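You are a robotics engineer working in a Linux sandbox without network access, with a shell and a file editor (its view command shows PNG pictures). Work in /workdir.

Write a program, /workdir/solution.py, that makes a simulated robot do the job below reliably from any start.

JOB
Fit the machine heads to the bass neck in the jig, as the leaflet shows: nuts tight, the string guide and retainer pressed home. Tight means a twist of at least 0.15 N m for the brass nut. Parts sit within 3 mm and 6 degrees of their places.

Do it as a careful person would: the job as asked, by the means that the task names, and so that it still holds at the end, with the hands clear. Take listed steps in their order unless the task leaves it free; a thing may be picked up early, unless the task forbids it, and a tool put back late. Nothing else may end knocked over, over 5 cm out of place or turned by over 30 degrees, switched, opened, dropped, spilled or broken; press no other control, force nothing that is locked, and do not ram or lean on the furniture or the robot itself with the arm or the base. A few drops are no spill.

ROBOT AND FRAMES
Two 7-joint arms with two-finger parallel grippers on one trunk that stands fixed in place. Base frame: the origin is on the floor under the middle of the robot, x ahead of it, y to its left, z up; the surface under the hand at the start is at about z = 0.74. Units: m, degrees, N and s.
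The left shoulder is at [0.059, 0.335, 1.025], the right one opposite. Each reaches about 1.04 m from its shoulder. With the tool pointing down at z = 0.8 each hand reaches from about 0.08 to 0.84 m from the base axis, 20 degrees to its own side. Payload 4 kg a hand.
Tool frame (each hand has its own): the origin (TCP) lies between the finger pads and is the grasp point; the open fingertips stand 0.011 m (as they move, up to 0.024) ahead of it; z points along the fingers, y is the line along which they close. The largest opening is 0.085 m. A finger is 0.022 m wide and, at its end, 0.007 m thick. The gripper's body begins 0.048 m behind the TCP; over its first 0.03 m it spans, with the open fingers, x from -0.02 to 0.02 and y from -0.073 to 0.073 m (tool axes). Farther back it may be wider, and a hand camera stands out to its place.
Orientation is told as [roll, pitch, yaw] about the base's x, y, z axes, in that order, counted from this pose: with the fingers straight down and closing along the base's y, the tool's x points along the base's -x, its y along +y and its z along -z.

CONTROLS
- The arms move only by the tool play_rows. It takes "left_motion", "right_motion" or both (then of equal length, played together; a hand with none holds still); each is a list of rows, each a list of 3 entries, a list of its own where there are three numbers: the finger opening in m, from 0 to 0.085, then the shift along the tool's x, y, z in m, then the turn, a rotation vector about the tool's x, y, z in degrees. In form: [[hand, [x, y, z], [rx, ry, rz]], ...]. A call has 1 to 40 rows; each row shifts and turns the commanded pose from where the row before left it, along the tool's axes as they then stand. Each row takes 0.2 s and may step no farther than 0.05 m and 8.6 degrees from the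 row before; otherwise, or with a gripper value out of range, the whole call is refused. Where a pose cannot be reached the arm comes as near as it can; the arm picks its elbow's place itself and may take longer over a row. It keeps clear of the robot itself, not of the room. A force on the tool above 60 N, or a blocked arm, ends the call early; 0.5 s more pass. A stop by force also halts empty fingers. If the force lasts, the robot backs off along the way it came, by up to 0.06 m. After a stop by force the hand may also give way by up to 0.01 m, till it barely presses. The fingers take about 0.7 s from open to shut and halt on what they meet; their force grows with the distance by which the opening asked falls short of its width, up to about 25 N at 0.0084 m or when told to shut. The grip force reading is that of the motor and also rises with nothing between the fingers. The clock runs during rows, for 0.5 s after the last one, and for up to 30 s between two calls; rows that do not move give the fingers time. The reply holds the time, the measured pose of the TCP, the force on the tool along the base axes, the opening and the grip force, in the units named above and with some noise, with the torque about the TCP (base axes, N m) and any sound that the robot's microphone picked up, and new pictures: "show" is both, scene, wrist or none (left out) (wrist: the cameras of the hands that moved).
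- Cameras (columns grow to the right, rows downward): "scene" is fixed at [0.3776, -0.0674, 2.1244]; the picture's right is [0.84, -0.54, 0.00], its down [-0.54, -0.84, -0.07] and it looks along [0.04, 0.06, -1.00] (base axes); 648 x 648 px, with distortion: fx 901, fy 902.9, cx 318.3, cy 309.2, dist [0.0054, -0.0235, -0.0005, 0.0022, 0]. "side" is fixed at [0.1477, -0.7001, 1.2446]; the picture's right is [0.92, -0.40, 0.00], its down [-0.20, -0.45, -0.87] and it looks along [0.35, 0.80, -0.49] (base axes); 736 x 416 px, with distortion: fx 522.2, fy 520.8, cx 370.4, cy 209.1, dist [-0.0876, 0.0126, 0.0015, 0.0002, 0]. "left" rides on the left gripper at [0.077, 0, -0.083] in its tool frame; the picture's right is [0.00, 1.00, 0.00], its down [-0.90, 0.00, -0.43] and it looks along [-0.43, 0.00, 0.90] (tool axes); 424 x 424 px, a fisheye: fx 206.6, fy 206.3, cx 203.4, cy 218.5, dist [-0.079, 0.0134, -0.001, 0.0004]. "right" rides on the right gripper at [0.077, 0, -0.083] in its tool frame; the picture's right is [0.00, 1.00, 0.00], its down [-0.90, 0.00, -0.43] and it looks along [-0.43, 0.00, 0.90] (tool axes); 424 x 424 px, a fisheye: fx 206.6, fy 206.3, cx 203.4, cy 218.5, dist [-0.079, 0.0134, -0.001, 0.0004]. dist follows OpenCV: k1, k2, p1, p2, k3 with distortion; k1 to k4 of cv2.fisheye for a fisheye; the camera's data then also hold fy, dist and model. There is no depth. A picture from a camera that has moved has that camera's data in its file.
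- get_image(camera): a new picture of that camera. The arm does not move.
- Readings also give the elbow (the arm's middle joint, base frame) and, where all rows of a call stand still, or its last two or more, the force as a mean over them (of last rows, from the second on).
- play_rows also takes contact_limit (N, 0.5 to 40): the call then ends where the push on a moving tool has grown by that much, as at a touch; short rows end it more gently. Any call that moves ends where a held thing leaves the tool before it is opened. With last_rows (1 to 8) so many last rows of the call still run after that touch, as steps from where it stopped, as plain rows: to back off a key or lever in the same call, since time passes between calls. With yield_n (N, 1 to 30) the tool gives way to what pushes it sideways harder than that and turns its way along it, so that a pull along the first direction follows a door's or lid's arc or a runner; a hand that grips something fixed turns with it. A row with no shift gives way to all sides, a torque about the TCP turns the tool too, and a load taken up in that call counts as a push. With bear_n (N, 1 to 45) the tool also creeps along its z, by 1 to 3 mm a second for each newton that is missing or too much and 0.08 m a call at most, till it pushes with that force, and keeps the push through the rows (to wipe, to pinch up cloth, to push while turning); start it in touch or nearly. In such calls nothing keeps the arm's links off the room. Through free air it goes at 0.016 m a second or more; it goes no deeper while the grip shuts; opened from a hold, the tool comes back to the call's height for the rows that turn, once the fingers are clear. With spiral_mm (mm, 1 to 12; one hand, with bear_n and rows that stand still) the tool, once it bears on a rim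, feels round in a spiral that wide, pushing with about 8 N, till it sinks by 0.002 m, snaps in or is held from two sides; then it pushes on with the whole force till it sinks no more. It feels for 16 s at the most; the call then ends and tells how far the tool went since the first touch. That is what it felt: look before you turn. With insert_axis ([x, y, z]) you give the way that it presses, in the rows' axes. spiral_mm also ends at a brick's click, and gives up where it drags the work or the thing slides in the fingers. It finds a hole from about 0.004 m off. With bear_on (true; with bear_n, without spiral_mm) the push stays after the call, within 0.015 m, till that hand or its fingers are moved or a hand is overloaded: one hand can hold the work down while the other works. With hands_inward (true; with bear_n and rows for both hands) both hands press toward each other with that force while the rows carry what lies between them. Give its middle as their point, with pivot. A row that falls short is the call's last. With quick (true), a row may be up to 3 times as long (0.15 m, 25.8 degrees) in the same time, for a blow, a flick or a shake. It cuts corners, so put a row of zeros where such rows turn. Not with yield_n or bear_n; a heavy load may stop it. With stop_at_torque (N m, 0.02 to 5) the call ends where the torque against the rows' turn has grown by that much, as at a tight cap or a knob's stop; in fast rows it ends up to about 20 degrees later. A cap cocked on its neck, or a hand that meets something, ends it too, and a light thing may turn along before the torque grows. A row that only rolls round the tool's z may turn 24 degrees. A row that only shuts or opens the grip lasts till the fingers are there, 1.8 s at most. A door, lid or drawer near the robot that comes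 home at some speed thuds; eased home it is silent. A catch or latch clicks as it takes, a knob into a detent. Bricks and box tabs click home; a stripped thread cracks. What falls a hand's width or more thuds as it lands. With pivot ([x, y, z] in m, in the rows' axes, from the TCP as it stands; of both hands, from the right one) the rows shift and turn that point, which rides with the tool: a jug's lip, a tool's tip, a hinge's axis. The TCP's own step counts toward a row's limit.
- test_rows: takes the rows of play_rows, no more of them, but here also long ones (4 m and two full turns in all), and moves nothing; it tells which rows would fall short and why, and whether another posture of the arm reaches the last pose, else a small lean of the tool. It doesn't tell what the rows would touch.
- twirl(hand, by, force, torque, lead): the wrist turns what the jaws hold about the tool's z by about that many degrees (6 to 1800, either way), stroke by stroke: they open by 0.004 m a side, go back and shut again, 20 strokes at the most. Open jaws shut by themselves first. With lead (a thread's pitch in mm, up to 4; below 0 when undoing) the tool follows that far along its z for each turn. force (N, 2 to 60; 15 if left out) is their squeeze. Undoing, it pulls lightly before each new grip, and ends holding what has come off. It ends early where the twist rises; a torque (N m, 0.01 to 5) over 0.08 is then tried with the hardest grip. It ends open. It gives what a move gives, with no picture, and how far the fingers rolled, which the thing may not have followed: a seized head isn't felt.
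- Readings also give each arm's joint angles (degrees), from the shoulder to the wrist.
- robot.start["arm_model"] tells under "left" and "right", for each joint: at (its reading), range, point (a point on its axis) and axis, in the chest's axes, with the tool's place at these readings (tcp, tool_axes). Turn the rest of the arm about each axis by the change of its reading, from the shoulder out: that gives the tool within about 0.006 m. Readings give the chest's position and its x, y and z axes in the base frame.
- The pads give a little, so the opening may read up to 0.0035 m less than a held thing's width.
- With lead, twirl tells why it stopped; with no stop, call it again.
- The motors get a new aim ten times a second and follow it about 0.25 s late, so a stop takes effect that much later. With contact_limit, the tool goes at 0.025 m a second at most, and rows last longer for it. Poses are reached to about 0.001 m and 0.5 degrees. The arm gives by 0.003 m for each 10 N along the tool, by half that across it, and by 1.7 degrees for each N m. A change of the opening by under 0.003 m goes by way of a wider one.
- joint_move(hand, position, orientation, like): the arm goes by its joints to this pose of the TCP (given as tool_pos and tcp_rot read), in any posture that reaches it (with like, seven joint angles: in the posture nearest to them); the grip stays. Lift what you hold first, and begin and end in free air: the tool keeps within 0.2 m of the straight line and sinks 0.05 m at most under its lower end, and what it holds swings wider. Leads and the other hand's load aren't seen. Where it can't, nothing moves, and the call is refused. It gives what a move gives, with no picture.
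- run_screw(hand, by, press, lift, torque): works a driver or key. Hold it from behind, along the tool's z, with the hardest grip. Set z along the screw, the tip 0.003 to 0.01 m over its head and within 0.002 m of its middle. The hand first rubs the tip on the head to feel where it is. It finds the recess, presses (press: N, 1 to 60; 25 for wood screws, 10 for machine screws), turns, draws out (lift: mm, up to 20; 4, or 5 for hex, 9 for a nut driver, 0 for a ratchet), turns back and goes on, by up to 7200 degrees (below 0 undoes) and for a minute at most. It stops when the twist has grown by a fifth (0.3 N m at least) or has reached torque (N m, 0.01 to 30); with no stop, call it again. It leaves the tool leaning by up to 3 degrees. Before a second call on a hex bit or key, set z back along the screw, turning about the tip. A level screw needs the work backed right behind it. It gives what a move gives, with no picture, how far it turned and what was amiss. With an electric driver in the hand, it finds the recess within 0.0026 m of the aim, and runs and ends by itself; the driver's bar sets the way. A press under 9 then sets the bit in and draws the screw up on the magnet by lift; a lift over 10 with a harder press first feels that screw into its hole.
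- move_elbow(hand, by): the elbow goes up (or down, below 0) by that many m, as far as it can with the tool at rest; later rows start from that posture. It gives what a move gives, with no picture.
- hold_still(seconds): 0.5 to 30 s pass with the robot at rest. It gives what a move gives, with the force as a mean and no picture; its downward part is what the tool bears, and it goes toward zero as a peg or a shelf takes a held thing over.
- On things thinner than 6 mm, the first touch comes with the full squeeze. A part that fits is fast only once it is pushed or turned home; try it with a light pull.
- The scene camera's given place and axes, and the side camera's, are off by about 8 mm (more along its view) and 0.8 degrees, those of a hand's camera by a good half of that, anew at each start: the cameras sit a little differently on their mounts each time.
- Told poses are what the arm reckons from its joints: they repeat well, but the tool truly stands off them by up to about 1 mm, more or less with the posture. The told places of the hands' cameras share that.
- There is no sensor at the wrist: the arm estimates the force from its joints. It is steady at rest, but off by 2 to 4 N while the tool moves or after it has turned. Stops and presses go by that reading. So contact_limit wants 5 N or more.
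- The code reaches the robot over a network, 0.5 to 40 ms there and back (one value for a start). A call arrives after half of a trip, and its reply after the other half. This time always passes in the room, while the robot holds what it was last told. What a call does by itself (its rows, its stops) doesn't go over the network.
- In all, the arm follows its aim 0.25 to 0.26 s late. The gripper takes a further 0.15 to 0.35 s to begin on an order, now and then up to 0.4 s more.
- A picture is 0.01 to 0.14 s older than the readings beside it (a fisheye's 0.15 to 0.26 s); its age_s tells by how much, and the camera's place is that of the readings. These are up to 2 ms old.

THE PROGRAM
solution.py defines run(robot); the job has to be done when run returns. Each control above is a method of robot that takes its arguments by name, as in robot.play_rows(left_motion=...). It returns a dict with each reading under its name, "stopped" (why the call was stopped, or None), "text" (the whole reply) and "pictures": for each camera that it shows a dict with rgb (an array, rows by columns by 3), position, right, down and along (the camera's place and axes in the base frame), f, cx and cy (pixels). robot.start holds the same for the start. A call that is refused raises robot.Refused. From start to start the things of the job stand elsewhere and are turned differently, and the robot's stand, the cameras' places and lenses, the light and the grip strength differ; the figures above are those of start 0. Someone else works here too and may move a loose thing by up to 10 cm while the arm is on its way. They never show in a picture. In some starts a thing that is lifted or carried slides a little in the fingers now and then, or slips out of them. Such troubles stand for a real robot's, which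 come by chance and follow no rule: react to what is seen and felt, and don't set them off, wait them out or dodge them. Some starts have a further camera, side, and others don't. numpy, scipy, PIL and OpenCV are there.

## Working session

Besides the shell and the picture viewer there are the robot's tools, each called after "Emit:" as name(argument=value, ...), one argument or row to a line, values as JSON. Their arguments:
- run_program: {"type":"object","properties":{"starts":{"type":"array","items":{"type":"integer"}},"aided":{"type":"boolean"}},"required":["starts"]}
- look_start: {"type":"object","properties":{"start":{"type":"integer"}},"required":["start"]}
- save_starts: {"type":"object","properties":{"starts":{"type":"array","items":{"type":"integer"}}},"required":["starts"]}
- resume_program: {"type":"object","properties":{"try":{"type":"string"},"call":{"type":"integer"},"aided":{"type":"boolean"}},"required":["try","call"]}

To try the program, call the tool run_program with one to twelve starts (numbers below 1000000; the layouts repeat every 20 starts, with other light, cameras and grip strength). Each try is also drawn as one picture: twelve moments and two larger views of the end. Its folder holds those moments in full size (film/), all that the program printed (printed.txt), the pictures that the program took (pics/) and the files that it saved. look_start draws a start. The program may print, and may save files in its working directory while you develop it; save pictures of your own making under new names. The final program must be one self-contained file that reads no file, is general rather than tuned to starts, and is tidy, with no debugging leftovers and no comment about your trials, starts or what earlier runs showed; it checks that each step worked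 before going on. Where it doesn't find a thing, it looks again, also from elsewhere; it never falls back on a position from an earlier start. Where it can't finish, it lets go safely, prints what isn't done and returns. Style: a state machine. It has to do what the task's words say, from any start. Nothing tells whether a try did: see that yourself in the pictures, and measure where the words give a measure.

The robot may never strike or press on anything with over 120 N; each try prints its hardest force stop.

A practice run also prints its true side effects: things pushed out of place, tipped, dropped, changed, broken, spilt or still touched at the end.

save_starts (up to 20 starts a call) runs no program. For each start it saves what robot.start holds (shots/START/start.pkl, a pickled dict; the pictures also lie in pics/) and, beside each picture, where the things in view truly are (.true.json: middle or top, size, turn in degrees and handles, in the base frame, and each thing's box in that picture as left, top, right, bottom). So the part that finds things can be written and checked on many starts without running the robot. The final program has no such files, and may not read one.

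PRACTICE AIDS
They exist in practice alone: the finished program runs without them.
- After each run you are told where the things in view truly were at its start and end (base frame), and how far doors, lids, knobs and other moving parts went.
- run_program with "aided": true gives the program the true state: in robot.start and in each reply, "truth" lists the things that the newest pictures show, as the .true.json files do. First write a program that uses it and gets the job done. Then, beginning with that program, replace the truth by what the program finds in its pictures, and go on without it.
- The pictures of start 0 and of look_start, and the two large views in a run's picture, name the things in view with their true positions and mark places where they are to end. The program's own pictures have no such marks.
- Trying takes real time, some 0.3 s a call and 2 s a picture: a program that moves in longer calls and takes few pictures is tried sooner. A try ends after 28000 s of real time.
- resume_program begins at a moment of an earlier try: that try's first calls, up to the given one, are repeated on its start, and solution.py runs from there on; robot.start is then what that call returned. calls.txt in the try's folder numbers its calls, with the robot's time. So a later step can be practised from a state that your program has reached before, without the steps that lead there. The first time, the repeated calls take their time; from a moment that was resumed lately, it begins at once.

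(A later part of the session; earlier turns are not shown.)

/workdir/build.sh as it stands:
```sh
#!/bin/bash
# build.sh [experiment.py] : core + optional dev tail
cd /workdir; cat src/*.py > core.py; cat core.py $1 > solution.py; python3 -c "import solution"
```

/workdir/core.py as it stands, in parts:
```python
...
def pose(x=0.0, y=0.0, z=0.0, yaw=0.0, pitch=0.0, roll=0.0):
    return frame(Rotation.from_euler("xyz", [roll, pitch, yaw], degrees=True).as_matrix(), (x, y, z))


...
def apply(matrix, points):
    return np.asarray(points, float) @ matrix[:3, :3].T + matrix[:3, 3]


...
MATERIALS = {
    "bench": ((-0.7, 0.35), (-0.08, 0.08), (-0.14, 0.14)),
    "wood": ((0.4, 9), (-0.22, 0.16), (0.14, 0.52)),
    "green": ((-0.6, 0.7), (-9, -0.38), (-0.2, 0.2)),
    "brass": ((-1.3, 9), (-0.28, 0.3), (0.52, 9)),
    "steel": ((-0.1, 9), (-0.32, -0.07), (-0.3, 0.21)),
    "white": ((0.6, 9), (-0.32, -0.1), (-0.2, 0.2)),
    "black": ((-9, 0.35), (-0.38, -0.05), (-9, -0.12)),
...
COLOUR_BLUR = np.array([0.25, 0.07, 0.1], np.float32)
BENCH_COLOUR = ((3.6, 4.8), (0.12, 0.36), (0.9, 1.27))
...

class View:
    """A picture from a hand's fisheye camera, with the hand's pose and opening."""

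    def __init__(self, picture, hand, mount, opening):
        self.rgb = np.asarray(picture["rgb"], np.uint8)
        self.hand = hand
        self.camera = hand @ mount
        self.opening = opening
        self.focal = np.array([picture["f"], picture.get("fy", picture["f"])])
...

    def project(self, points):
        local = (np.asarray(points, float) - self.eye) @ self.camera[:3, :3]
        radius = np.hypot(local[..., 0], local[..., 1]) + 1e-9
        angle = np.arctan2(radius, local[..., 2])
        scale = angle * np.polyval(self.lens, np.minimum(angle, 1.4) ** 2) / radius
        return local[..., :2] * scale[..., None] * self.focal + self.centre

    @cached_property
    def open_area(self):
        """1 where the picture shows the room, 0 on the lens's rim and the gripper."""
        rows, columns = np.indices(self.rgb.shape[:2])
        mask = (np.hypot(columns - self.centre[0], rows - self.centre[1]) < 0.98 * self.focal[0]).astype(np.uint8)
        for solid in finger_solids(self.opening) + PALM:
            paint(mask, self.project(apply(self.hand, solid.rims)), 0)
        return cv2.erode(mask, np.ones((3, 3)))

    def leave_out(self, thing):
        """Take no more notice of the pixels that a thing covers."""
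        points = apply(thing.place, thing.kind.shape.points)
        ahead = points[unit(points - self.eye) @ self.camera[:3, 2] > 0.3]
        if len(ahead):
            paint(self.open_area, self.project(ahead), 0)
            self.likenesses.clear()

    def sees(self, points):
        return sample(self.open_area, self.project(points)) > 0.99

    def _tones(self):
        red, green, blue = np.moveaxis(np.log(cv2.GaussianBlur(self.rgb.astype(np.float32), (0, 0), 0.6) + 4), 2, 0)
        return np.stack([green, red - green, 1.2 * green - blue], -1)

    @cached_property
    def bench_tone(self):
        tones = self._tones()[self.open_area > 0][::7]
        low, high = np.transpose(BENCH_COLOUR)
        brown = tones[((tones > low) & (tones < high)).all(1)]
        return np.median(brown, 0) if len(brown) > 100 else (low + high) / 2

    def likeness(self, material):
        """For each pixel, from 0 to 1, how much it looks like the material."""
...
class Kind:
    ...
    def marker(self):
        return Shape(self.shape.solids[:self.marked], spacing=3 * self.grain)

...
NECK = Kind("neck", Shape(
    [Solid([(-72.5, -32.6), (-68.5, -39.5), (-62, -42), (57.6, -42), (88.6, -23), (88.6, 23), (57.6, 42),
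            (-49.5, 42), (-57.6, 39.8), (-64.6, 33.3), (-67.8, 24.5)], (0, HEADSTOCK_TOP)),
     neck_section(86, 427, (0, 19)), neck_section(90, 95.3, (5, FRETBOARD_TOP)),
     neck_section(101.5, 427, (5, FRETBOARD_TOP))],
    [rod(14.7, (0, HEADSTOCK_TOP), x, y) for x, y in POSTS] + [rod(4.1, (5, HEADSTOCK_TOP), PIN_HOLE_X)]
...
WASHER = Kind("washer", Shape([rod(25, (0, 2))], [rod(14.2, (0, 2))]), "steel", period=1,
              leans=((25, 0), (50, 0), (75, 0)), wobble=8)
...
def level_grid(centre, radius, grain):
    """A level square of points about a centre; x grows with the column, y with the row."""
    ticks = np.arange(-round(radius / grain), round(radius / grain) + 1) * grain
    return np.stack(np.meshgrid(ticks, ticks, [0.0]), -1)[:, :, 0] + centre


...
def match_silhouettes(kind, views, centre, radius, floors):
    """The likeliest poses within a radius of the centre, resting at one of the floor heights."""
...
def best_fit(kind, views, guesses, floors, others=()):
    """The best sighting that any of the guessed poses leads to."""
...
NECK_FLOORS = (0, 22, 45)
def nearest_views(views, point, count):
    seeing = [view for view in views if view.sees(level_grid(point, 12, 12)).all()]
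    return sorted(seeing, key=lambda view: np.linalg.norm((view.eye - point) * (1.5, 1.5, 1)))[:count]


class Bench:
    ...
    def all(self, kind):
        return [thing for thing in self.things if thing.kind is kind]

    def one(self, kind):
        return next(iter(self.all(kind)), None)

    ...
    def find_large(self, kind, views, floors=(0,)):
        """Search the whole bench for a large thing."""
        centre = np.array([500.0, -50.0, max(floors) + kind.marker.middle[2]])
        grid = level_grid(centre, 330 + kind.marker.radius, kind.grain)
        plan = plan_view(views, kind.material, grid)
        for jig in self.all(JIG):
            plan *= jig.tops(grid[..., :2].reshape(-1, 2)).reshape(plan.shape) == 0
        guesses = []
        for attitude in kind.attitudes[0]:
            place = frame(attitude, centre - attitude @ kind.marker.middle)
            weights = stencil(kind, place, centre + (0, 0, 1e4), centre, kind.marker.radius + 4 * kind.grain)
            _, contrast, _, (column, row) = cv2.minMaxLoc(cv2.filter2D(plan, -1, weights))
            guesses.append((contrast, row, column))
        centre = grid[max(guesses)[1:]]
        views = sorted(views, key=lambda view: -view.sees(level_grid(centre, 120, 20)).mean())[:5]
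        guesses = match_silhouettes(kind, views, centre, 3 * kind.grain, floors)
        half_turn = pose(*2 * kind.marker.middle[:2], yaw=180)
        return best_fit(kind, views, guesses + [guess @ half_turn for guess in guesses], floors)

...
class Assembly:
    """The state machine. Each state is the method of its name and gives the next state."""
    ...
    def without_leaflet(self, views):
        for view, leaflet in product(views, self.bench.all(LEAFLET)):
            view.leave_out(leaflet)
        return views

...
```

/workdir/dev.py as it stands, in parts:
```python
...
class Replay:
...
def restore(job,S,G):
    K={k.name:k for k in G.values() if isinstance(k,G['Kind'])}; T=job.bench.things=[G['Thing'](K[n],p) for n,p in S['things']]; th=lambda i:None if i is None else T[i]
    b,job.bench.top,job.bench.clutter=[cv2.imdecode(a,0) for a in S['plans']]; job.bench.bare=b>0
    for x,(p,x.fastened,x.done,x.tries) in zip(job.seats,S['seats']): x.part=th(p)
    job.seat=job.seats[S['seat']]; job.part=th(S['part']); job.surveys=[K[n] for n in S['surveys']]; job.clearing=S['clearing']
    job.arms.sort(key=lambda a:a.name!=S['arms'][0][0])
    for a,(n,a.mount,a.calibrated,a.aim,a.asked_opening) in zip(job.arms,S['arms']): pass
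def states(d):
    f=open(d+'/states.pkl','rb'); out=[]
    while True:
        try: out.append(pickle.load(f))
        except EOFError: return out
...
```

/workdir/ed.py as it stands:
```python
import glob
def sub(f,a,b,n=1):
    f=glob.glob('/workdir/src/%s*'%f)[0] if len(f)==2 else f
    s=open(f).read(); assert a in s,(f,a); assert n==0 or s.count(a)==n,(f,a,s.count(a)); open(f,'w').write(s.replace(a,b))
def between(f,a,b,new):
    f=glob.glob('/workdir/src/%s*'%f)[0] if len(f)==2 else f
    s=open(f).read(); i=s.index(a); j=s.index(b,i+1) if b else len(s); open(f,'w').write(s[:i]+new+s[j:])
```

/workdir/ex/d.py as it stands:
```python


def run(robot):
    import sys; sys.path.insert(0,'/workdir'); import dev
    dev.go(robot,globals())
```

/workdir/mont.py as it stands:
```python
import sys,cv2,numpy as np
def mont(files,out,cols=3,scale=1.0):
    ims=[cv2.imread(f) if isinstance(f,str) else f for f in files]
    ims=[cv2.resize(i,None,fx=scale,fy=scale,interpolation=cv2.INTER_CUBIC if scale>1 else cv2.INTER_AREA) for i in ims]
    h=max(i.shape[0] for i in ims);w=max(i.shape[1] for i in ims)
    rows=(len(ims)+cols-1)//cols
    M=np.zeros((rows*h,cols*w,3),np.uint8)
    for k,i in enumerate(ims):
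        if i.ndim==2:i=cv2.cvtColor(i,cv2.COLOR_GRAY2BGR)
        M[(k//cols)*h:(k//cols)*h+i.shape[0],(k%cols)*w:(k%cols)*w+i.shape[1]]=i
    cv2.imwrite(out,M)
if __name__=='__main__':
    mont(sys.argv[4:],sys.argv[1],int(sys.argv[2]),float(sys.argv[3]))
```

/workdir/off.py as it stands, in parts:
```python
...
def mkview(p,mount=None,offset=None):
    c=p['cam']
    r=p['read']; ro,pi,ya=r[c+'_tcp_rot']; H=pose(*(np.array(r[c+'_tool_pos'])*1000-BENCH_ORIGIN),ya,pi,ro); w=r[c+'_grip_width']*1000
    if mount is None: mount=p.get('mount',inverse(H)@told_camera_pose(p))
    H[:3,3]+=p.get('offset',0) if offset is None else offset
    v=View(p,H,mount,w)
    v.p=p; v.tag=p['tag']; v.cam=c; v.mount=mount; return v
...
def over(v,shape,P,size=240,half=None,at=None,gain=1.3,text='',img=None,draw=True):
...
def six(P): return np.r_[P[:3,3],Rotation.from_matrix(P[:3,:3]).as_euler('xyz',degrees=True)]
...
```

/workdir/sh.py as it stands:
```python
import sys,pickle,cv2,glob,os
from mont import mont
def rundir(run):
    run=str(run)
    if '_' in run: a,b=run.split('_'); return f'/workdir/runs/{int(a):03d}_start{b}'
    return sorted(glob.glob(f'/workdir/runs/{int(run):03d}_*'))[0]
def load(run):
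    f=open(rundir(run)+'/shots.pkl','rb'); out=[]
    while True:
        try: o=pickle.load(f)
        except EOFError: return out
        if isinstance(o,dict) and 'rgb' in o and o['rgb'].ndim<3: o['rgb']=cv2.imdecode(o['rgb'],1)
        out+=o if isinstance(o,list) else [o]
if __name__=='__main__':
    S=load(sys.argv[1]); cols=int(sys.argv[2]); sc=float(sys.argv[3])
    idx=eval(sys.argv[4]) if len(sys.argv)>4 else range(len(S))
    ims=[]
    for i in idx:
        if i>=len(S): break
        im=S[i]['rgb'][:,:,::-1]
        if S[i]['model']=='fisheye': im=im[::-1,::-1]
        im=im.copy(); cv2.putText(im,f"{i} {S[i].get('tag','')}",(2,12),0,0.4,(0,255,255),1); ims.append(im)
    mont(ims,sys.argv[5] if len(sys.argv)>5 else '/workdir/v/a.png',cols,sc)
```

Emit:
run_program(
  starts=[100,101],
  aided=true,
)

```text
start 100: the program ran to its end; ended at 1330 s after 829 calls; force stops 0; side effects: none; picture: runs/015_start100/film.png
truly, at the start (base frame, m): machine head middle [0.595, 0.132, 0.77], turned -21.0 degrees; machine head middle [0.408, 0.398, 0.77], turned -63.0 degrees; machine head middle [0.328, 0.317, 0.77], turned -69.0 degrees; machine head middle [0.572, 0.299, 0.77], turned 4.0 degrees; bass neck middle [0.348, -0.079, 0.774], turned -88.0 degrees; washer middle [0.606, -0.02, 0.758], turned -90.0 degrees; washer middle [0.606, -0.074, 0.758], turned -90.0 degrees; washer middle [0.606, -0.128, 0.758], turned -90.0 degrees; washer middle [0.606, -0.182, 0.758], turned -90.0 degrees; brass nut middle [0.433, 0.037, 0.744], turned -41.0 degrees; brass nut middle [0.277, 0.015, 0.744], turned 16.0 degrees; brass nut middle [0.482, -0.306, 0.744], turned -165.0 degrees; brass nut middle [0.434, -0.176, 0.744], turned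 -39.0 degrees; white string guide middle [0.584, 0.043, 0.745], turned 131.0 degrees; black string retainer middle [0.426, -0.067, 0.75], turned 38.0 degrees; green parts board middle [0.585, -0.14, 0.748], turned -90.0 degrees
truly, at the end (base frame, m): machine head middle [0.531, 0.1, 0.782], turned 89.0 degrees; machine head middle [0.439, 0.166, 0.782], turned -90.0 degrees; machine head middle [0.439, 0.101, 0.782], turned -90.0 degrees; machine head middle [0.531, 0.165, 0.782], turned 90.0 degrees; bass neck middle [0.486, -0.046, 0.78], turned -90.0 degrees; washer middle [0.509, 0.1, 0.784], turned -63.0 degrees; washer middle [0.6, -0.082, 0.762], turned 21.0 degrees; washer middle [0.509, 0.164, 0.784], turned -58.0 degrees; washer middle [0.462, 0.1, 0.784], turned -63.0 degrees; brass nut middle [0.381, 0.236, 0.744], turned -60.0 degrees; brass nut middle [0.277, 0.015, 0.744], turned 16.0 degrees; brass nut middle [0.687, -0.252, 0.744], turned -180.0 degrees; brass nut middle [0.586, 0.243, 0.744], turned 0.0 degrees; white string guide middle [0.584, 0.043, 0.745], turned 131.0 degrees; black string retainer middle [0.426, -0.067, 0.75], turned 38.0 degrees; black power plug middle [0.462, 0.544, 0.746], turned -90.0 degrees
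done 8 of 15; setbacks 23

start 101: the program ran to its end; ended at 1201 s after 754 calls; force stops 0; side effects: none; picture: runs/015_start101/film.png
truly, at the start (base frame, m): machine head middle [0.367, 0.158, 0.77], turned -68.0 degrees; machine head middle [0.388, 0.065, 0.77], turned -179.0 degrees; machine head middle [0.764, 0.156, 0.77], turned 86.0 degrees; machine head middle [0.615, 0.094, 0.77], turned -45.0 degrees; bass neck middle [0.376, -0.239, 0.774], turned -92.0 degrees; washer middle [0.637, -0.179, 0.758], turned -86.0 degrees; washer middle [0.641, -0.233, 0.758], turned -86.0 degrees; washer middle [0.644, -0.287, 0.758], turned -86.0 degrees; washer middle [0.648, -0.341, 0.758], turned -86.0 degrees; brass nut middle [0.478, -0.285, 0.744], turned 150.0 degrees; brass nut middle [0.452, -0.21, 0.744], turned -15.0 degrees; brass nut middle [0.709, -0.445, 0.744], turned -60.0 degrees; brass nut middle [0.539, -0.444, 0.744], turned -35.0 degrees; white string guide middle [0.547, 0.273, 0.745], turned 98.0 degrees; black string retainer middle [0.588, -0.126, 0.75], turned 82.0 degrees; green parts board middle [0.624, -0.301, 0.748], turned -86.0 degrees
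truly, at the end (base frame, m): machine head middle [0.489, -0.049, 0.782], turned -90.0 degrees; machine head middle [0.581, 0.015, 0.782], turned 90.0 degrees; machine head middle [0.489, 0.015, 0.782], turned -90.0 degrees; machine head middle [0.581, -0.049, 0.782], turned 90.0 degrees; bass neck middle [0.536, -0.195, 0.78], turned -90.0 degrees; washer middle [0.56, -0.049, 0.784], turned -67.0 degrees; washer middle [0.56, -0.05, 0.785], turned -58.0 degrees; washer middle [0.663, -0.26, 0.751], turned 83.0 degrees; washer middle [0.66, -0.342, 0.758], turned -93.0 degrees; brass nut middle [0.478, -0.285, 0.744], turned 150.0 degrees; brass nut middle [0.452, -0.21, 0.744], turned -15.0 degrees; brass nut middle [0.709, -0.445, 0.744], turned -60.0 degrees; brass nut middle [0.405, 0.069, 0.744], turned 0.0 degrees; white string guide middle [0.547, 0.273, 0.745], turned 98.0 degrees; black string retainer middle [0.588, -0.126, 0.75], turned 82.0 degrees; red patch plug middle [0.51, 0.557, 0.747], turned -90.0 degrees
done 5 of 15; setbacks 16
```

```bash
cd /workdir && cat > lg.sh <<'E'
#!/bin/bash
# lg.sh RUN_START from to : state-level lines
d=$(printf "runs/%03d_start%s" ${1%_*} ${1#*_})
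grep -v '^  #' $d/log.txt | grep -v '^== plan' | sed 's/machine head/head/g; s/string //g; s/, /,/g; s/ > refine/ ~/; s/ > best_move/ mv/; s/ > sight_in_seat/ seat/; s/ > locate/ loc/; s/-0\.0/0/g; s/\.0\([],]\)/\1/g; s/ cpu[0-9]*//' | sed -n "${2:-1},${3:-\$}p" | cut -c1-${4:-210}
E
chmod +x lg.sh; ./lg.sh 15_100 1 42 170
```

```text
== orient head0 None #0 pic0 0s
 > find_large jig [488.2,128.2,0,-90.1,0] 0.57=0.78*0.72
 > find_large leaflet [649.8,17.4,-0.4,0.3,0] 0.39=0.56*0.69
== calibrate head0 None #7 pic3 11s
 > fit_mount [485,133.2,0,-90.1,0] [-2.77  6.3   2.64 -0.38  0.12  0.  ] 0.85
== calibrate head0 None #15 pic7 29s
 > fit_mount [485.4,133.3,0,-90,0] [ 2.25 -0.32  0.83  0.42 -0.47  0.01] 0.83
== survey head0 None #24 pic11 48s
 ~ leaflet [646.4,21,-0.4,0.6,0] 0.25=0.43*0.59 d[-3.4,3.7,0,0,0,0.3]
 > find_large washer board [584.8,-140.2,0,90.1,0] 0.51=0.76*0.67
 > find_large neck [345.9,103.4,33.7,-88.8,10.4] 0.29=0.64*0.46 err[-1.1,5.5,16.1] t0
 > find_small head [603.4,152.8,0,-111.2,0] 0.38=0.72*0.53 err[0.4,0.2,-0.3] t0 |  [427.7,407.8,0,-152.7,0] 0.38=0.70*0.53 err[0.2,-0.3,-0.3] t0 |  [349.3,324.6,0,-158.9,
 > find_small washer [606.2,-182.1,17,-0.8,0] 0.70=0.79*0.89 err[0.2,-0.1,0] t0 |  [605.9,-128.1,17,-145.2,0] 0.67=0.77*0.87 err[-0.1,-0.1,0] t0 |  [605.6,-74.1,17,0.3,0]
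 > find_small nut [434.2,-176,0,140.5,0] 0.58=0.68*0.85 err[0.2,0,0] t0 |  [433.8,37.1,0,19.8,0] 0.57=0.68*0.84 err[0.8,0.1,0] t0 |  [277.7,15.1,0,14.9,0] 0.56=0.65*0.86 
 > find_small guide [584.5,42.7,0,130.9,0] 0.45=0.66*0.69 err[0.5,-0.3,0.2] t0
 > find_small retainer [426,-66.9,0,-0.3,0] 0.43=0.61*0.71 err[0,0.1,0] t0
== locate head0 head #55 pic26 92s
 loc head [603.1,152.2,0,-111.8,0] 0.34=0.73*0.47 err[0,-0.2,-0.3] t0
 mv left cost 0.7/1.1 w28/44 [603.1,152.2,30.1,68.2,0] -> [509.4,101.3,45.6,-180,0]
== pick head0 head #59 pic28 116s
 ~ head [603.9,152.7,0,-111.3,0] 0.31=0.66*0.47 err[0.9,0.2,-0.3] t0 d[0.7,0.4,0,0,0,0.4]
== fit head0 head #72 pic29 140s
 ~ head [509.4,100.9,25.9,-0.1,0.6] 0.23=0.47*0.50 err[0.2,0,0.7] t0 d[0,-0.2,-0.1,-0.2,-0.6,-0.1]
 ~ jig [485.2,133.4,0,-89.9,0] 0.37=0.47*0.78 d[-0.2,0.2,0,0,0,0.1]
== check head0 head #84 pic30 158s
 seat head [508.8,101,12,0.1,0] 0.31=0.64*0.48 err[0.8,0.1,-0.3] t0 off[-0.4,-0.4,0,0,0,0.1]
== locate head1 head #88 pic32 162s
 loc head [571.9,321,0,-87.3,0] 0.32=0.71*0.45 err[1,0,-0.3] t0
 mv left cost 0.2/0.5 w28/44 [571.9,321,30.1,92.7,0] -> [509.1,165.5,45.6,-179.9,0]
== pick head1 head #92 pic34 167s
 ~ head [572.2,321.4,0,-87.1,0] 0.28=0.61*0.46 err[1.3,0.4,-0.3] t0 d[0.3,0.4,0,0,0,0.2]
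== fit head1 head #103 pic35 184s
 ~ head [508.9,165.3,26.1,-0.2,0.8] 0.22=0.45*0.49 err[-0.5,0.2,0.1] t0 d[0.1,-0.1,-0.3,-0.2,-0.5,-0.1]
 ~ jig [485.2,133.4,0,-89.9,0] 0.25=0.34*0.74 d[0,0,0,0,0,0]
== check head1 head #111 pic36 198s
 seat head [510.4,165.2,12,0.5,0] 0.28=0.64*0.43 err[1.4,0.4,-0.3] t0 off[1.3,-0.2,0,0,0,0.4]
== locate head2 head #115 pic38 202s
 loc head [349.3,325.3,0,-158,0] 0.33=0.71*0.46 err[0.9,0,-0.3] t0
 mv left cost 0.0/0.1 w28/44 [349.3,325.3,30,22,0] -> [461.3,101.4,45.6,0.1,0]
== pick head2 head #119 pic40 209s
 ~ head [349.3,324.9,0,-158.5,0] 0.32=0.71*0.45 err[0.8,-0.2,-0.3] t0 d[0,-0.4,0,0,0,-0.5]
== fit head2 head #129 pic41 225s
```

```bash
cd /workdir && ./lg.sh 15_100 | awk '/== locate neck4 neck/{f=1} f' | head -56
```

```text
== locate neck4 neck #291 pic86 509s
 loc neck [343.5,99.7,22.1,-88.4,0] 0.72=0.90*0.80 err[0.4,1.5,0.6] t0
 mv right cost 0.2/0.3 w48/72 [348.7,-88.2,47.3,-88.4,0] -> [485.8,-54.4,56.7,-89.9,0]
== pick neck4 neck #295 pic88 515s
 ~ neck [343.7,99.4,22.1,-88.5,0] 0.00=0.00*0.71 err[0.5,1.2,0.6] t0 d[0.3,-0.3,0,0,0,-0.1]
== fit neck4 neck #308 pic89 535s
 ~ neck [485.1,134.9,80.6,-89.7,0.2] 0.62=0.76*0.82 err[1,2.7,-0.3] t0 d[-0.7,1,-0.6,-0.1,0.3,0.3]
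 ~ jig [485.8,133.6,0,-90,0] 0.23=0.29*0.80 d[0.1,0,0,0,0,0]
== check neck4 neck #324 pic91 564s
 seat neck [486.1,132.8,28,-90.3,0] 0.48=0.76*0.63 err[-1,1.6,0.5] t0 off[0.3,-0.7,0,0,0,-0.4]
== locate washer5 washer #328 pic93 568s
 loc washer [605.9,-19.6,17,-54.2,0] 0.62=0.67*0.93 err[-0.1,0.4,0] t0
 mv right cost 0.1/0.5 w25/36 [605.9,-19.6,39.3,-159.2,0] -> [509.9,100.7,71.3,-135.3,0]
== pick washer5 washer #332 pic95 573s
 ~ washer [606.2,-19.9,17,-54.2,0] 0.77=0.85*0.91 err[0.2,0.1,0] t0 d[0.3,-0.2,0,0,0,0]
== fit washer5 washer #339 pic96 585s
 ~ washer [509.4,100.3,82,-30.4,0.8] 0.60=0.65*0.92 err[1.4,0.3,1] t0 d[-0.1,-0.2,1.2,-0.7,0.6,0]
 ~ neck [486,132.8,28,-90.3,0] 0.40=0.57*0.70 err[-1,1.6,0.5] t0 d[-0.1,0,0,0,0,0]
== check washer5 washer #351 pic97 602s
 seat washer [509.7,100.2,43,-89.3,0] 0.41=0.49*0.84 err[0.7,0.2,0] t0 off[-0.1,-0.5,0,0,0,1]
== locate washer6 washer #355 pic99 607s
 loc washer [606.1,-73.6,17,-39.1,0] 0.77=0.81*0.95 err[0.1,0.4,0] t0
 mv right cost 0.1/0.8 w25/36 [606.1,-73.6,39.3,-159.1,0] -> [510.1,164.7,71.3,-150.3,0]
== pick washer6 washer #359 pic101 612s
 ~ washer [606,-73.7,17,-39.1,0] 0.79=0.86*0.92 err[0,0.3,0] t0 d[-0.1,-0.1,0,0,0,0]
!! pick Setback('the washer is not in the fingers')
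SAY pick: the washer is not in the fingers
== recover washer6 washer #367 pic102 623s
== search washer6 washer #369 pic102 626s
 > find_small washer [471.7,222.8,9.1,-158.9,49.8] 0.19=0.33*0.60 err[-38,122.5,-34.3] t0
== survey washer6 washer #377 pic106 636s
 ~ leaflet [646,17.6,-0.4,0.5,0] 0.21=0.36*0.60 d[0.5,-2.4,0,0,0,-0.1]
 loc washer [605.8,-182,17,115.3,0] 0.77=0.81*0.95 err[-0.2,0,0] t0
 loc washer [606,-128,17,-1.3,0] 0.55=0.78*0.70 err[0,0,0] t0
 loc nut [277.9,15.1,0,-105.5,0] 0.49=0.61*0.80 err[0.9,0.1,0] t0
 loc guide [584.8,43,0,131.2,0] 0.52=0.64*0.81 err[0.8,0,0.2] t0
 loc retainer [426.4,-66.7,0,1.2,0] 0.44=0.60*0.73 err[0.4,0.3,0] t0
 loc nut [381.1,236.7,0,121,0] 0.60=0.73*0.82 err[0.1,0.7,0] t0
 loc nut [586.1,243.8,0,60.2,0] 0.57=0.71*0.80 err[0.1,0.8,0] t0
 loc nut [687,-252.6,0,120,0] 0.48=0.57*0.84 err[0,-0.6,0] t0
 > find_small washer [480.3,460,11.8,88.7,69.5] 0.29=0.66*0.44 err[-28.7,361,-31.9] t0
== locate washer6 washer #408 pic121 679s
 loc washer [480.3,461.1,11.9,86.9,82.1] 0.39=0.70*0.55 err[-28.7,362.1,-32] t0
 mv left cost 0.5/4.2 w25/36 [480.4,464.8,33.1,87,7.1] -> [329.8,150.7,28,30,30]
== pick washer6 washer #412 pic123 688s
 ~ washer [480.3,461,11.9,87,82.1] 0.16=0.37*0.44 err[-28.6,362,-32] t0 d[0.1,-0.1,0,0,0,0.1]
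!! pick Setback('the fingers met something beside the washer')
SAY pick: the fingers met something beside the washer
== recover washer6 washer #419 pic124 698s
== locate washer6 washer #421 pic124 702s
 loc washer [479.8,462.2,11.9,86.7,81.3] 0.41=0.62*0.66 err[-29.1,363.2,-31.9] t0
 mv left cost 2.5/4.1 w25/36 [480.5,475.8,29.2,86.8,36.3] -> [339,156,30.8,30,0]
== pick washer6 washer #425 pic126 706s
 ~ washer [479.9,461.9,11.9,87.2,81.3] 0.33=0.72*0.46 err[-29.1,362.9,-31.9] t0 d[0.1,-0.3,0,0,0,0.5]
!! pick Setback('the fingers met something beside the washer')
SAY pick: the fingers met something beside the washer
```

```bash
cd /workdir && cat > cl.sh <<'E'
#!/bin/bash
# cl.sh RUN_START from to : call lines
d=$(printf "runs/%03d_start%s" ${1%_*} ${1#*_})
awk -v a=$2 -v b=$3 '/^  #/{n=substr($1,2)+0} n>=a&&n<=b&&/^  #/' $d/log.txt | sed 's/^  //; s/-0\.0\([],]\)/0\1/g; s/\.0\([],]\)/\1/g' | if [ -z "$4" ]; then sed 's/ M[-0-9.]* q\[[^]]*\] e[0-9]*//'; else cat; fi | cut -c1-220
E
chmod +x cl.sh; ./cl.sh 15_100 336 338; ./cl.sh 15_100 362 369; ./lg.sh 15_100 | grep '^!!\|^SAY loc\|^SAY che' | uniq -c | head -8;  ./lg.sh 15_101 | awk '/== locate washer/{f=1} f' | grep -v "^SAY\| loc nut\| loc gui\| loc ret" | head -32 | cut -c1-150; python3 sh.py 15_100 4 0.75 "[101,102,104,123]"
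```

```text
#336 579s r pick/home_in/move [2] p[606.3,-19.8,51.4] r[0.1,0,-158.9] w35.9/0 F[2,-1,0]
#337 581s r pick/feel_to [9, 6] p[606.3,-19.9,39.4] r[0.1,0,-159.4] w35.9/0 F[-1,0,-1]
#338 583s r pick/grip [2] p[606.3,-19.9,39.4] r[0.1,0,-159.5] w23.9/27 F[0,0,-1]
#362 616s r pick/feel_to [7, 6] p[606.6,-73.6,50.6] r[-0.3,0,-158.8] w35.9/0 F[0,-1,1]
#363 617s r pick/home_in/move [2] p[606.9,-73.5,51.1] r[-0.3,0.1,-158.8] w35.9/0 F[0,0,1]
#364 618s r pick/home_in/move [2] p[606.5,-73.6,51.3] r[0.2,0.3,-159.3] w35.9/0 F[1,-1,0]
#365 619s r pick/home_in/move [2] p[605.9,-73.6,51.5] r[0,-0.1,-159] w35.9/0 F[-2,0,0]
#366 621s r pick/feel_to [9, 6] p[605.8,-73.7,38.8] r[0,-0.1,-158.9] w35.9/0 F[2,1,2]
#367 623s r pick/grip [2] p[606,-73.5,39.9] r[0,-0.1,-158.9] w16.0/0 F[1,2,2]
#368 624s r recover/let_go/grip [2] p[606,-73.5,39.9] r[0,-0.1,-158.9] w35.9/0 F[1,2,1]
#369 626s r let_go/withdraw/rise [7] p[605.9,-73.3,107] r[0,-0.1,-158.9] w35.9/0 F[2,1,0]
      1 !! pick Setback('the washer is not in the fingers')
      2 !! pick Setback('the fingers met something beside the washer')
      2 !! pick Setback('the washer is no longer between the fingers')
      1 !! pick Setback('the fingers met something beside the washer')
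      3 !! pick Setback('the washer is no longer between the fingers')
      6 SAY locate: the washer is not where it was seen
     14 !! pick Setback('the washer is no longer between the fingers')
== locate washer5 washer #299 pic94 519s
 loc washer [637.3,-178.8,17,158.5,0] 0.41=0.74*0.55 err[0.3,0.2,0] t0
 mv right cost 0.2/0.2 w25/36 [637.3,-178.8,39.3,-171.5,0] -> [560,-49.4,71.3,-151.3,0]
== pick washer5 washer #303 pic96 524s
 ~ washer [637.1,-178.9,17,158.5,0] 0.80=0.85*0.93 err[0.1,0.1,0] t0 d[-0.1,-0.2,0,0,0,0]
== fit washer5 washer #313 pic97 539s
 ~ washer [559.6,-49,79.7,178.7,0.2] 0.34=0.59*0.57 err[0.6,0,-0.3] t1 d[-0.1,0.2,-0.5,0.1,0,0]
 ~ neck [536.7,-16.5,28,-91.2,0] 0.21=0.44*0.49 err[-3.1,1.3,0.5] t0 d[0,0.4,0,0,0,0]
== check washer5 washer #322 pic98 554s
 seat washer [560.7,-48.2,43,-91.5,0] 0.18=0.38*0.48 err[0.7,0.8,0] t0 off[0.7,0.7,0,0,0,-0.3]
== search washer5 washer #326 pic100 558s
 > find_small washer
== survey washer5 washer #334 pic104 568s
 ~ leaflet [694.9,-133.6,-0.4,0.1,0] 0.12=0.30*0.39 d[-0.6,-3.4,0,0,0,-0.1]
 loc washer [644.4,-287.4,17,-130.6,0] 0.31=0.63*0.50 err[0.4,-0.4,0] t0
 loc washer [647.1,-341.3,17,-160,0] 0.34=0.65*0.52 err[-0.9,-0.3,0] t0
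 loc washer [641.5,-233.3,17,-0.3,0] 0.26=0.54*0.48 err[0.5,-0.3,0] t0
 > find_small washer [531.1,351.9,9.4,87.2,56.1] 0.31=0.66*0.46 err[-28.9,401.7,-34.1] t0
== locate washer5 washer #365 pic119 611s
 loc washer [642,-234.1,17,0.8,0] 0.40=0.73*0.56 err[1,-1.1,0] t0
 mv right cost 0.0/0.0 w25/36 [642,-234.1,39.3,-14.2,0] -> [560,-49,71.3,13.8,0]
== pick washer5 washer #370 pic121 626s
 ~ washer [641.1,-234.4,17,0.8,0] 0.74=0.84*0.88 err[0.1,-1.4,0] t0 d[-0.9,-0.3,0,0,0,0]
== fit washer5 washer #377 pic122 638s
 ~ washer [560.4,-49.8,79.2,28.6,1] 0.28=0.50*0.56 err[0.4,0.2,-0.8] t2 d[0,-0.1,-0.5,0.1,-0.8,0]
 ~ neck [537.5,-16.7,28,-91.2,0] 0.31=0.60*0.52 err[-2.1,1,0.5] t0 d[0.8,-0.3,0,0,0,0.1]
== check washer5 washer #383 pic123 649s
 seat washer [560.4,-50.5,45.5,-90.8,2] 0.22=0.49*0.56 err[0.4,-0.4,1.5] t0 off[-0.4,-1.3,2.5,-1.9,0.7,0.4]
!! check Setback('the washer does not sit right')
== recover washer5 washer #387 pic125 653s
== locate washer5 washer #389 pic125 655s
 loc washer [557.6,-44.5,54.6,115.7,72.3] 0.22=0.44*0.49 err[-2.8,6.4,9.9] t0
```

View /workdir/v/a.png

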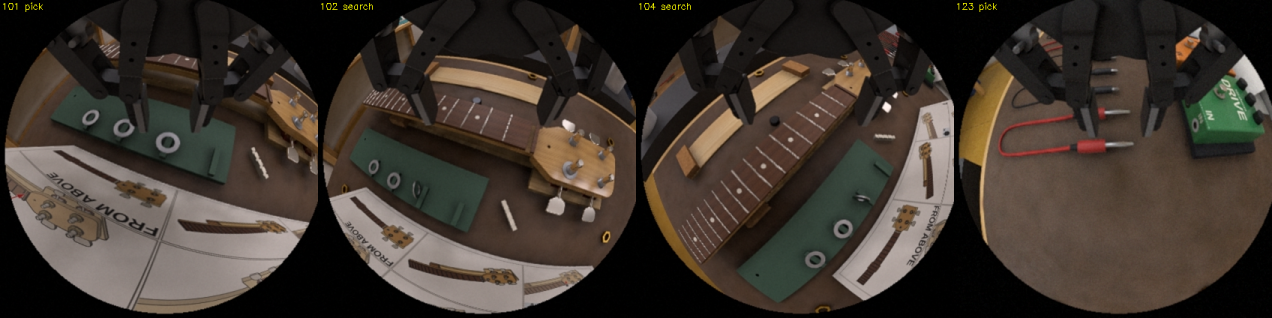

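```bash
cd /workdir && ./lg.sh 15_101 | grep "fit_mount\|neck \["; grep -h "TOUCH" runs/015_start10*/log.txt | grep "fit/" | sed 's/ F\[.*//' | awk '{print $1,$3,$7,$9}' | tr '\n' ';'; cat >> off.py <<'E'
class Run:
    """A recorded run: views, and the program's knowledge at any state."""
    def __init__(s,run):
        import dev
        s.d=rundir(run); s.P=load(run); s.S=dev.states(s.d)
    def view(s,i): return mkview(s.P[i])
    def job(s,pic):
        import dev,core
        j=Assembly(dev.Replay(s.d)); dev.restore(j,[S for S in s.S if S['pic']<=pic][-1],vars(core)); return j
    def views(s,idx): return s.job(idx[0]).without_leaflet([s.view(i) for i in idx])
E
cat > t8.py <<'E'
from off import *
R=Run('15_101'); ims=[]; j=R.job(98)
for i in (92,93,98,99): ims.append(over(R.view(i),NECK.shape,j.bench.one(NECK).place,330,130,(30,0,15),gain=1,text=i))
mont(ims,'v/a.png',4,1)
E
python3 t8.py; echo; ./cl.sh 15_101 300 303
```

```text
 > fit_mount [535.4,-17.1,0,-90.9,0] [-3.15  1.57 -4.91  0.42 -0.1  02] 0.82
 > fit_mount [534.5,-17.7,0,-90.2,0] [-6.88 -0.23  6.16 -0.11 -0.22 02] 0.85
 > find_large neck [386.7,-60.7,37.2,-93.4,8.4] 0.19=0.53*0.36 err[-1.8,1.6,16.9] t0
 > find_large neck [388.7,-61.3,38.7,-91.1,3.1] 0.14=0.55*0.31 err[8.7,0.7,20.7] t0
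 > find_large neck [381.6,-60.6,22,-92.1,0] 0.33=0.67*0.50 err[-1,1.2,0.5] t0
 loc neck [382.9,-59.3,22,-93.1,0] 0.37=0.72*0.52 err[-2.6,2.7,0.5] t0
 ~ neck [384.7,-60.7,22,-92.9,0] 0.00=0.00*0.74 err[-0.4,1.2,0.5] t0 d[1.9,-1.4,0,0,0,0.1]
 ~ neck [532.1,-18.5,79.9,-89.5,0.5] 0.62=0.79*0.79 err[-0.4,1.3,-0.4] t0 d[-3.7,-0.4,0.2,0.1,0.6,0.9]
 seat neck [536.7,-16.9,28,-91.3,0] 0.37=0.73*0.50 err[-3.2,0.9,0.5] t0 off[1.9,1,0,0,0,-1.2]
 ~ neck [536.7,-16.5,28,-91.2,0] 0.21=0.44*0.49 err[-3.1,1.3,0.5] t0 d[0,0.4,0,0,0,0]
 ~ neck [537.5,-16.7,28,-91.2,0] 0.31=0.60*0.52 err[-2.1,1,0.5] t0 d[0.8,-0.3,0,0,0,0.1]

#300 522s r locate/move [9] p[553,-203.1,106.4] r[0,0.3,-110.9] w85.1/0 F[-1,0,-1]
#301 PIC 94 right locate
#302 524s r locate/move [9] p[683.1,-253.4,106.8] r[0,0.3,-110.9] w85.1/0 F[-1,1,-1]
#303 PIC 95 right locate
```

View /workdir/v/a.png

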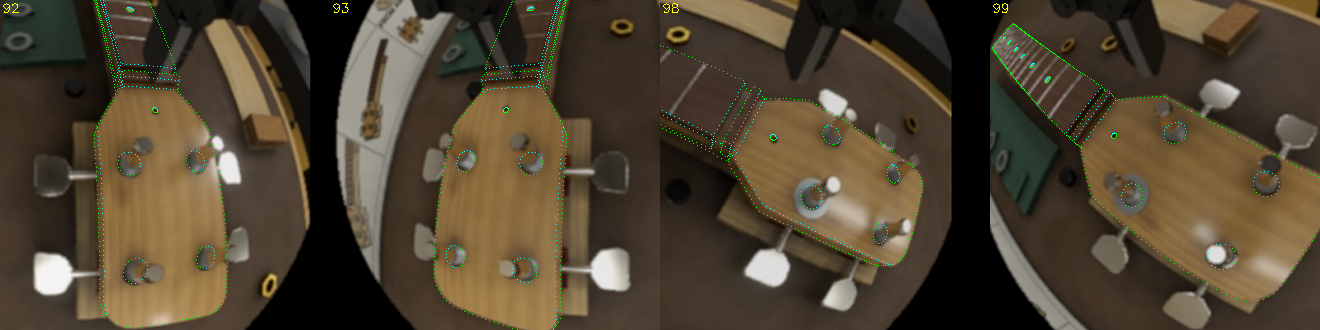

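```bash
cd /workdir && for r in 100 101; do grep -h "fit/feel_to\|set_down/feel_to" runs/015_start$r/log.txt | sed 's/ M[-0-9.]* q\[[^]]*\] e[0-9]*//; s/ r\[[^]]*\]//' | cut -c1-130; done; grep -h "feel_to" runs/007_start20/log.txt runs/012_start20/log.txt | sed 's/ M\[.*w/ w/; s/q\[[^]]*\]//; s/\[(.*)\]//' | cut -c1-120
cat > t8.py <<'E'
from off import *
ims=[]
for r in ('15_100','15_101'):
  R=Run(r); j=R.job(11); V=R.views(range(11,26)); f=j.bench.find_large(NECK,V,NECK_FLOORS); c=apply(f.place,NECK.marker.middle)
  vs=sorted(V, key=lambda view: -view.sees(level_grid(c, 120, 20)).mean())[:5]; print([(v.eye-c).round()[:2] for v in vs])
  print([six(g).round() for g in match_silhouettes(NECK,vs,c,6,NECK_FLOORS)[::5]])
  for n in (2,3,4):
    vs=nearest_views(V,c,n); g=match_silhouettes(NECK,vs,c,14,NECK_FLOORS); f=best_fit(NECK,vs,g,NECK_FLOORS); print(n,six(g[0]),six(f.place),f.score)
E
python3 t8.py
```

```text
  #82 154s l fit/feel_to [8, 6.0] p[509.3,101.4,42.3] w27.9/22 F[0,1,1] stopped in row 8 (left hand): the force on the tool change
  #109 195s l fit/feel_to [8, 6.0] p[509.3,165.2,42.7] w27.9/24 F[0,0,1] stopped in row 8 (left hand): the force on the tool chang
  #139 239s l fit/feel_to [8, 6.0] p[462.0,101.7,41.8] w27.9/23 F[0,0,2] stopped in row 7 (left hand): the force on the tool chang
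  #167 279s l fit/feel_to [8, 6.0] p[462.0,165.8,42.3] w27.9/28 F[0,-1,1] stopped in row 8 (left hand): the force on the tool chan
  #224 386s l set_aside/set_down/feel_to [11, 6.0] p[381.4,229.6,24.7] w20.8/28 F[0,0,1] stopped in row 10 (left hand): the force 
  #251 445s l set_aside/set_down/feel_to [11, 6.0] p[585.2,243.1,24.9] w20.8/22 F[-2,0,4]
  #281 495s r set_aside/set_down/feel_to [11, 6.0] p[687.4,-252.2,25.7] w20.8/28 F[-1,1,4]
  #322 561s r fit/feel_to [28, 6.0] p[486.1,-55.8,53.6] w47.7/24 F[-2,0,0]
  #349 599s r fit/feel_to [20, 6.0] p[509.8,100.7,66.7] w23.9/26 F[0,2,0] stopped in row 20 (right hand): the force on the tool ch
  #534 878s r fit/feel_to [20, 6.0] p[510.3,164.6,66.7] w23.5/28 F[1,-3,0] stopped in row 20 (right hand): the force on the tool c
  #567 927s r fit/feel_to [20, 6.0] p[462.3,100.5,66.9] w23.9/28 F[-1,2,1] stopped in row 19 (right hand): the force on the tool c
  #80 166s l fit/feel_to [8, 6.0] p[559.0,-50.1,41.9] w28.2/28 F[-2,2,2]
  #108 209s l fit/feel_to [8, 6.0] p[558.2,14.4,44.6] w28.2/24 F[-1,1,-1] stopped in row 8 (left hand): the force on the tool chan
  #141 254s l fit/feel_to [8, 6.0] p[510.5,-48.8,42.6] w28.2/28 F[-1,0,1] stopped in row 8 (left hand): the force on the tool chan
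  #173 303s l fit/feel_to [8, 6.0] p[511.9,13.8,42.3] w28.2/23 F[-1,-1,1] stopped in row 8 (left hand): the force on the tool chan
  #261 452s r set_aside/set_down/feel_to [11, 6.0] p[405.6,69.5,25.3] w20.8/24 F[-1,0,0] stopped in row 11 (right hand): the force
  #293 510s r fit/feel_to [28, 6.0] p[536.5,-204.3,54.1] w47.7/28 F[-1,0,0]
  #320 551s r fit/feel_to [20, 6.0] p[560.0,-49.2,67.2] w25.0/28 F[0,-2,2] stopped in row 20 (right hand): the force on the tool c
  #381 647s r fit/feel_to [20, 6.0] p[560.4,-49.4,67.9] w23.7/29 F[0,-1,2] stopped in row 20 (right hand): the force on the tool c
  #28 215s r feel_to  p[461.0, 101.6, 67.1] r[0.3, -0.4, 30.0] F[-1.5, -1.6, 4.9] w24.8/21.5 
  #48 233s r feel_to  p[461.2, 165.5, 66.9] r[0.1, 0.1, 0.0] F[0.4, 0.8, 3.3] w24.8/21.0 
  #72 256s r feel_to  p[508.8, 166.0, 67.0] r[0.0, 0.0, 30.0] F[0.0, -1.0, 5.3] w24.8/20.8 
  #93 276s r feel_to  p[508.5, 101.8, 66.9] r[0.0, 0.0, 0.2] F[0.2, -2.2, 2.7] w24.8/20.7 
  #6 534s r feel_to  p[486.0, 34.6, 81.6] r[-0.1, 0.0, 0.0] F[0.0, -0.5, 1.0] w 10 (right hand): TOUCH
  #39 564s r feel_to  p[485.4, 63.9, 76.9] r[-0.1, 0.0, 0.0] F[0.0, -0.5, 2.9] w 8 (right hand): TOUCH
  #45 571s r feel_to  p[485.7, 63.8, 85.1] r[0.0, 0.0, 0.0] F[-0.7, -0.7, 3.1] w 14 (right hand): TOUCH
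[array([-12., -50.]), array([-12., 129.]), array([118., -51.]), array([ -13., -208.]), array([119., 129.])]
[array([343., 100.,  22.,   0.,   0., -90.]), array([341.,  91.,  22.,   0.,   0.,  90.])]
2 [342.68 101.54  22.     0.     0.   -90.  ] [343.66  99.71  21.95  -0.     0.   -88.27] 0.619189527455258
3 [342.68  99.54  22.     0.     0.   -90.  ] [343.69  99.94  21.91  -0.     0.   -88.29] 0.6394865314652196
4 [342.68  99.54  22.     0.     0.   -90.  ] [343.69  99.94  21.91  -0.     0.   -88.29] 0.6394865314652196
[array([ -7., -17.]), array([-11., 140.]), array([  -8., -198.]), array([122., -18.]), array([120., 140.])]
[array([385., -57.,  45.,   0.,   0., -90.]), array([385., -71.,  45.,   0.,   0.,  90.])]
2 [383.09 -62.53  22.     0.     0.   -90.  ] [383.29 -60.45  22.01  -0.     0.   -92.84] 0.520408106559619
3 [383.09 -62.53  22.     0.     0.   -90.  ] [383.29 -60.45  22.01  -0.     0.   -92.84] 0.520408106559619
4 [383.09 -62.53  22.     0.     0.   -90.  ] [383.29 -60.45  22.01  -0.     0.   -92.84] 0.520408106559619
```

```bash
cd /workdir && cat > /tmp/e.py <<'E'
from ed import *
sub('20','''    "white":''','''    "mirror": ((-9, 9), (-0.36, 0.14), (-0.4, 0.42)),
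    "white":''')
between('20','    def _tones(self)',None,'''    @cached_property
    def bench_tone(self):
        tones = tones_of(self.rgb)[self.open_area > 0][::7]
        low, high = np.transpose(BENCH_COLOUR)
        brown = tones[((tones > low) & (tones < high)).all(1)]
        return np.median(brown, 0) if len(brown) > 100 else (low + high) / 2

    def _within(self, tones, material):
        low, high = np.float32(np.transpose(MATERIALS[material]) + self.bench_tone)
        return np.clip(0.5 + np.minimum(tones - low, high - tones) / COLOUR_BLUR, 0, 1).prod(2)

    def likeness(self, material):
        """For each pixel, from 0 to 1, how much it looks like the material. Steel mirrors the room,
        so whatever dull colour stands out from its surroundings may be steel too."""
        if material not in self.likenesses:
            tones = tones_of(self.rgb)
            likeness = self._within(tones, material)
            if material == "steel":
                standing_out = np.linalg.norm((tones - tones_of(cv2.medianBlur(self.rgb, 55))) / COLOUR_BLUR, axis=2)
                likeness = np.maximum(likeness, np.clip(standing_out - 1.2, 0, 0.75) * self._within(tones, "mirror"))
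            self.likenesses[material] = np.uint8(255 * likeness * self.open_area)
        return self.likenesses[material] / np.float32(255)


''')
sub('20','''class View:''','''def tones_of(rgb):
    red, green, blue = np.moveaxis(np.log(cv2.GaussianBlur(rgb.astype(np.float32), (0, 0), 0.6) + 4), 2, 0)
    return np.stack([green, red - green, 1.2 * green - blue], -1)


class View:''')
sub('40','''        views = sorted(views, key=lambda view: -view.sees(level_grid(centre, 120, 20)).mean())[:5]
        guesses = match_silhouettes(kind, views, centre, 3 * kind.grain, floors)''','''        views = sorted(views, key=lambda view: np.linalg.norm(view.eye - centre))[:4]
        guesses = match_silhouettes(kind, views, centre, 15, floors)''')
E
python3 - < /tmp/e.py; ./build.sh ex/d.py; cat > t8.py <<'E'
from off import *
ims=[];lk=[]
A=Run('15_100');B=Run('15_101');V0,_=views(110);V1,_=views(111)
for v,p in((A.view(102),(600,-82,20)),(A.view(104),(600,-82,20)),(B.view(98),(545,-30,45)),(B.view(99),(545,-30,45)),([v for v in V0 if v.tag=='head 541 155'][0],(541,155,10)),(nearest_views([v for v in V1 if v.tag=='survey'],np.array([578,191,20.]),1)[0],(560,191,10))):
    ims.append(over(v,WASHER.shape,pose(*p),220,65,(0,0,0),1,draw=False)); lk.append(over(v,WASHER.shape,pose(*p),220,65,(0,0,0),1,img=np.dstack([v.likeness('steel')*255]*3),draw=False))
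mont(ims+lk,'v/a.png',6,1)
E
python3 t8.py
```

```text
(no output)
```

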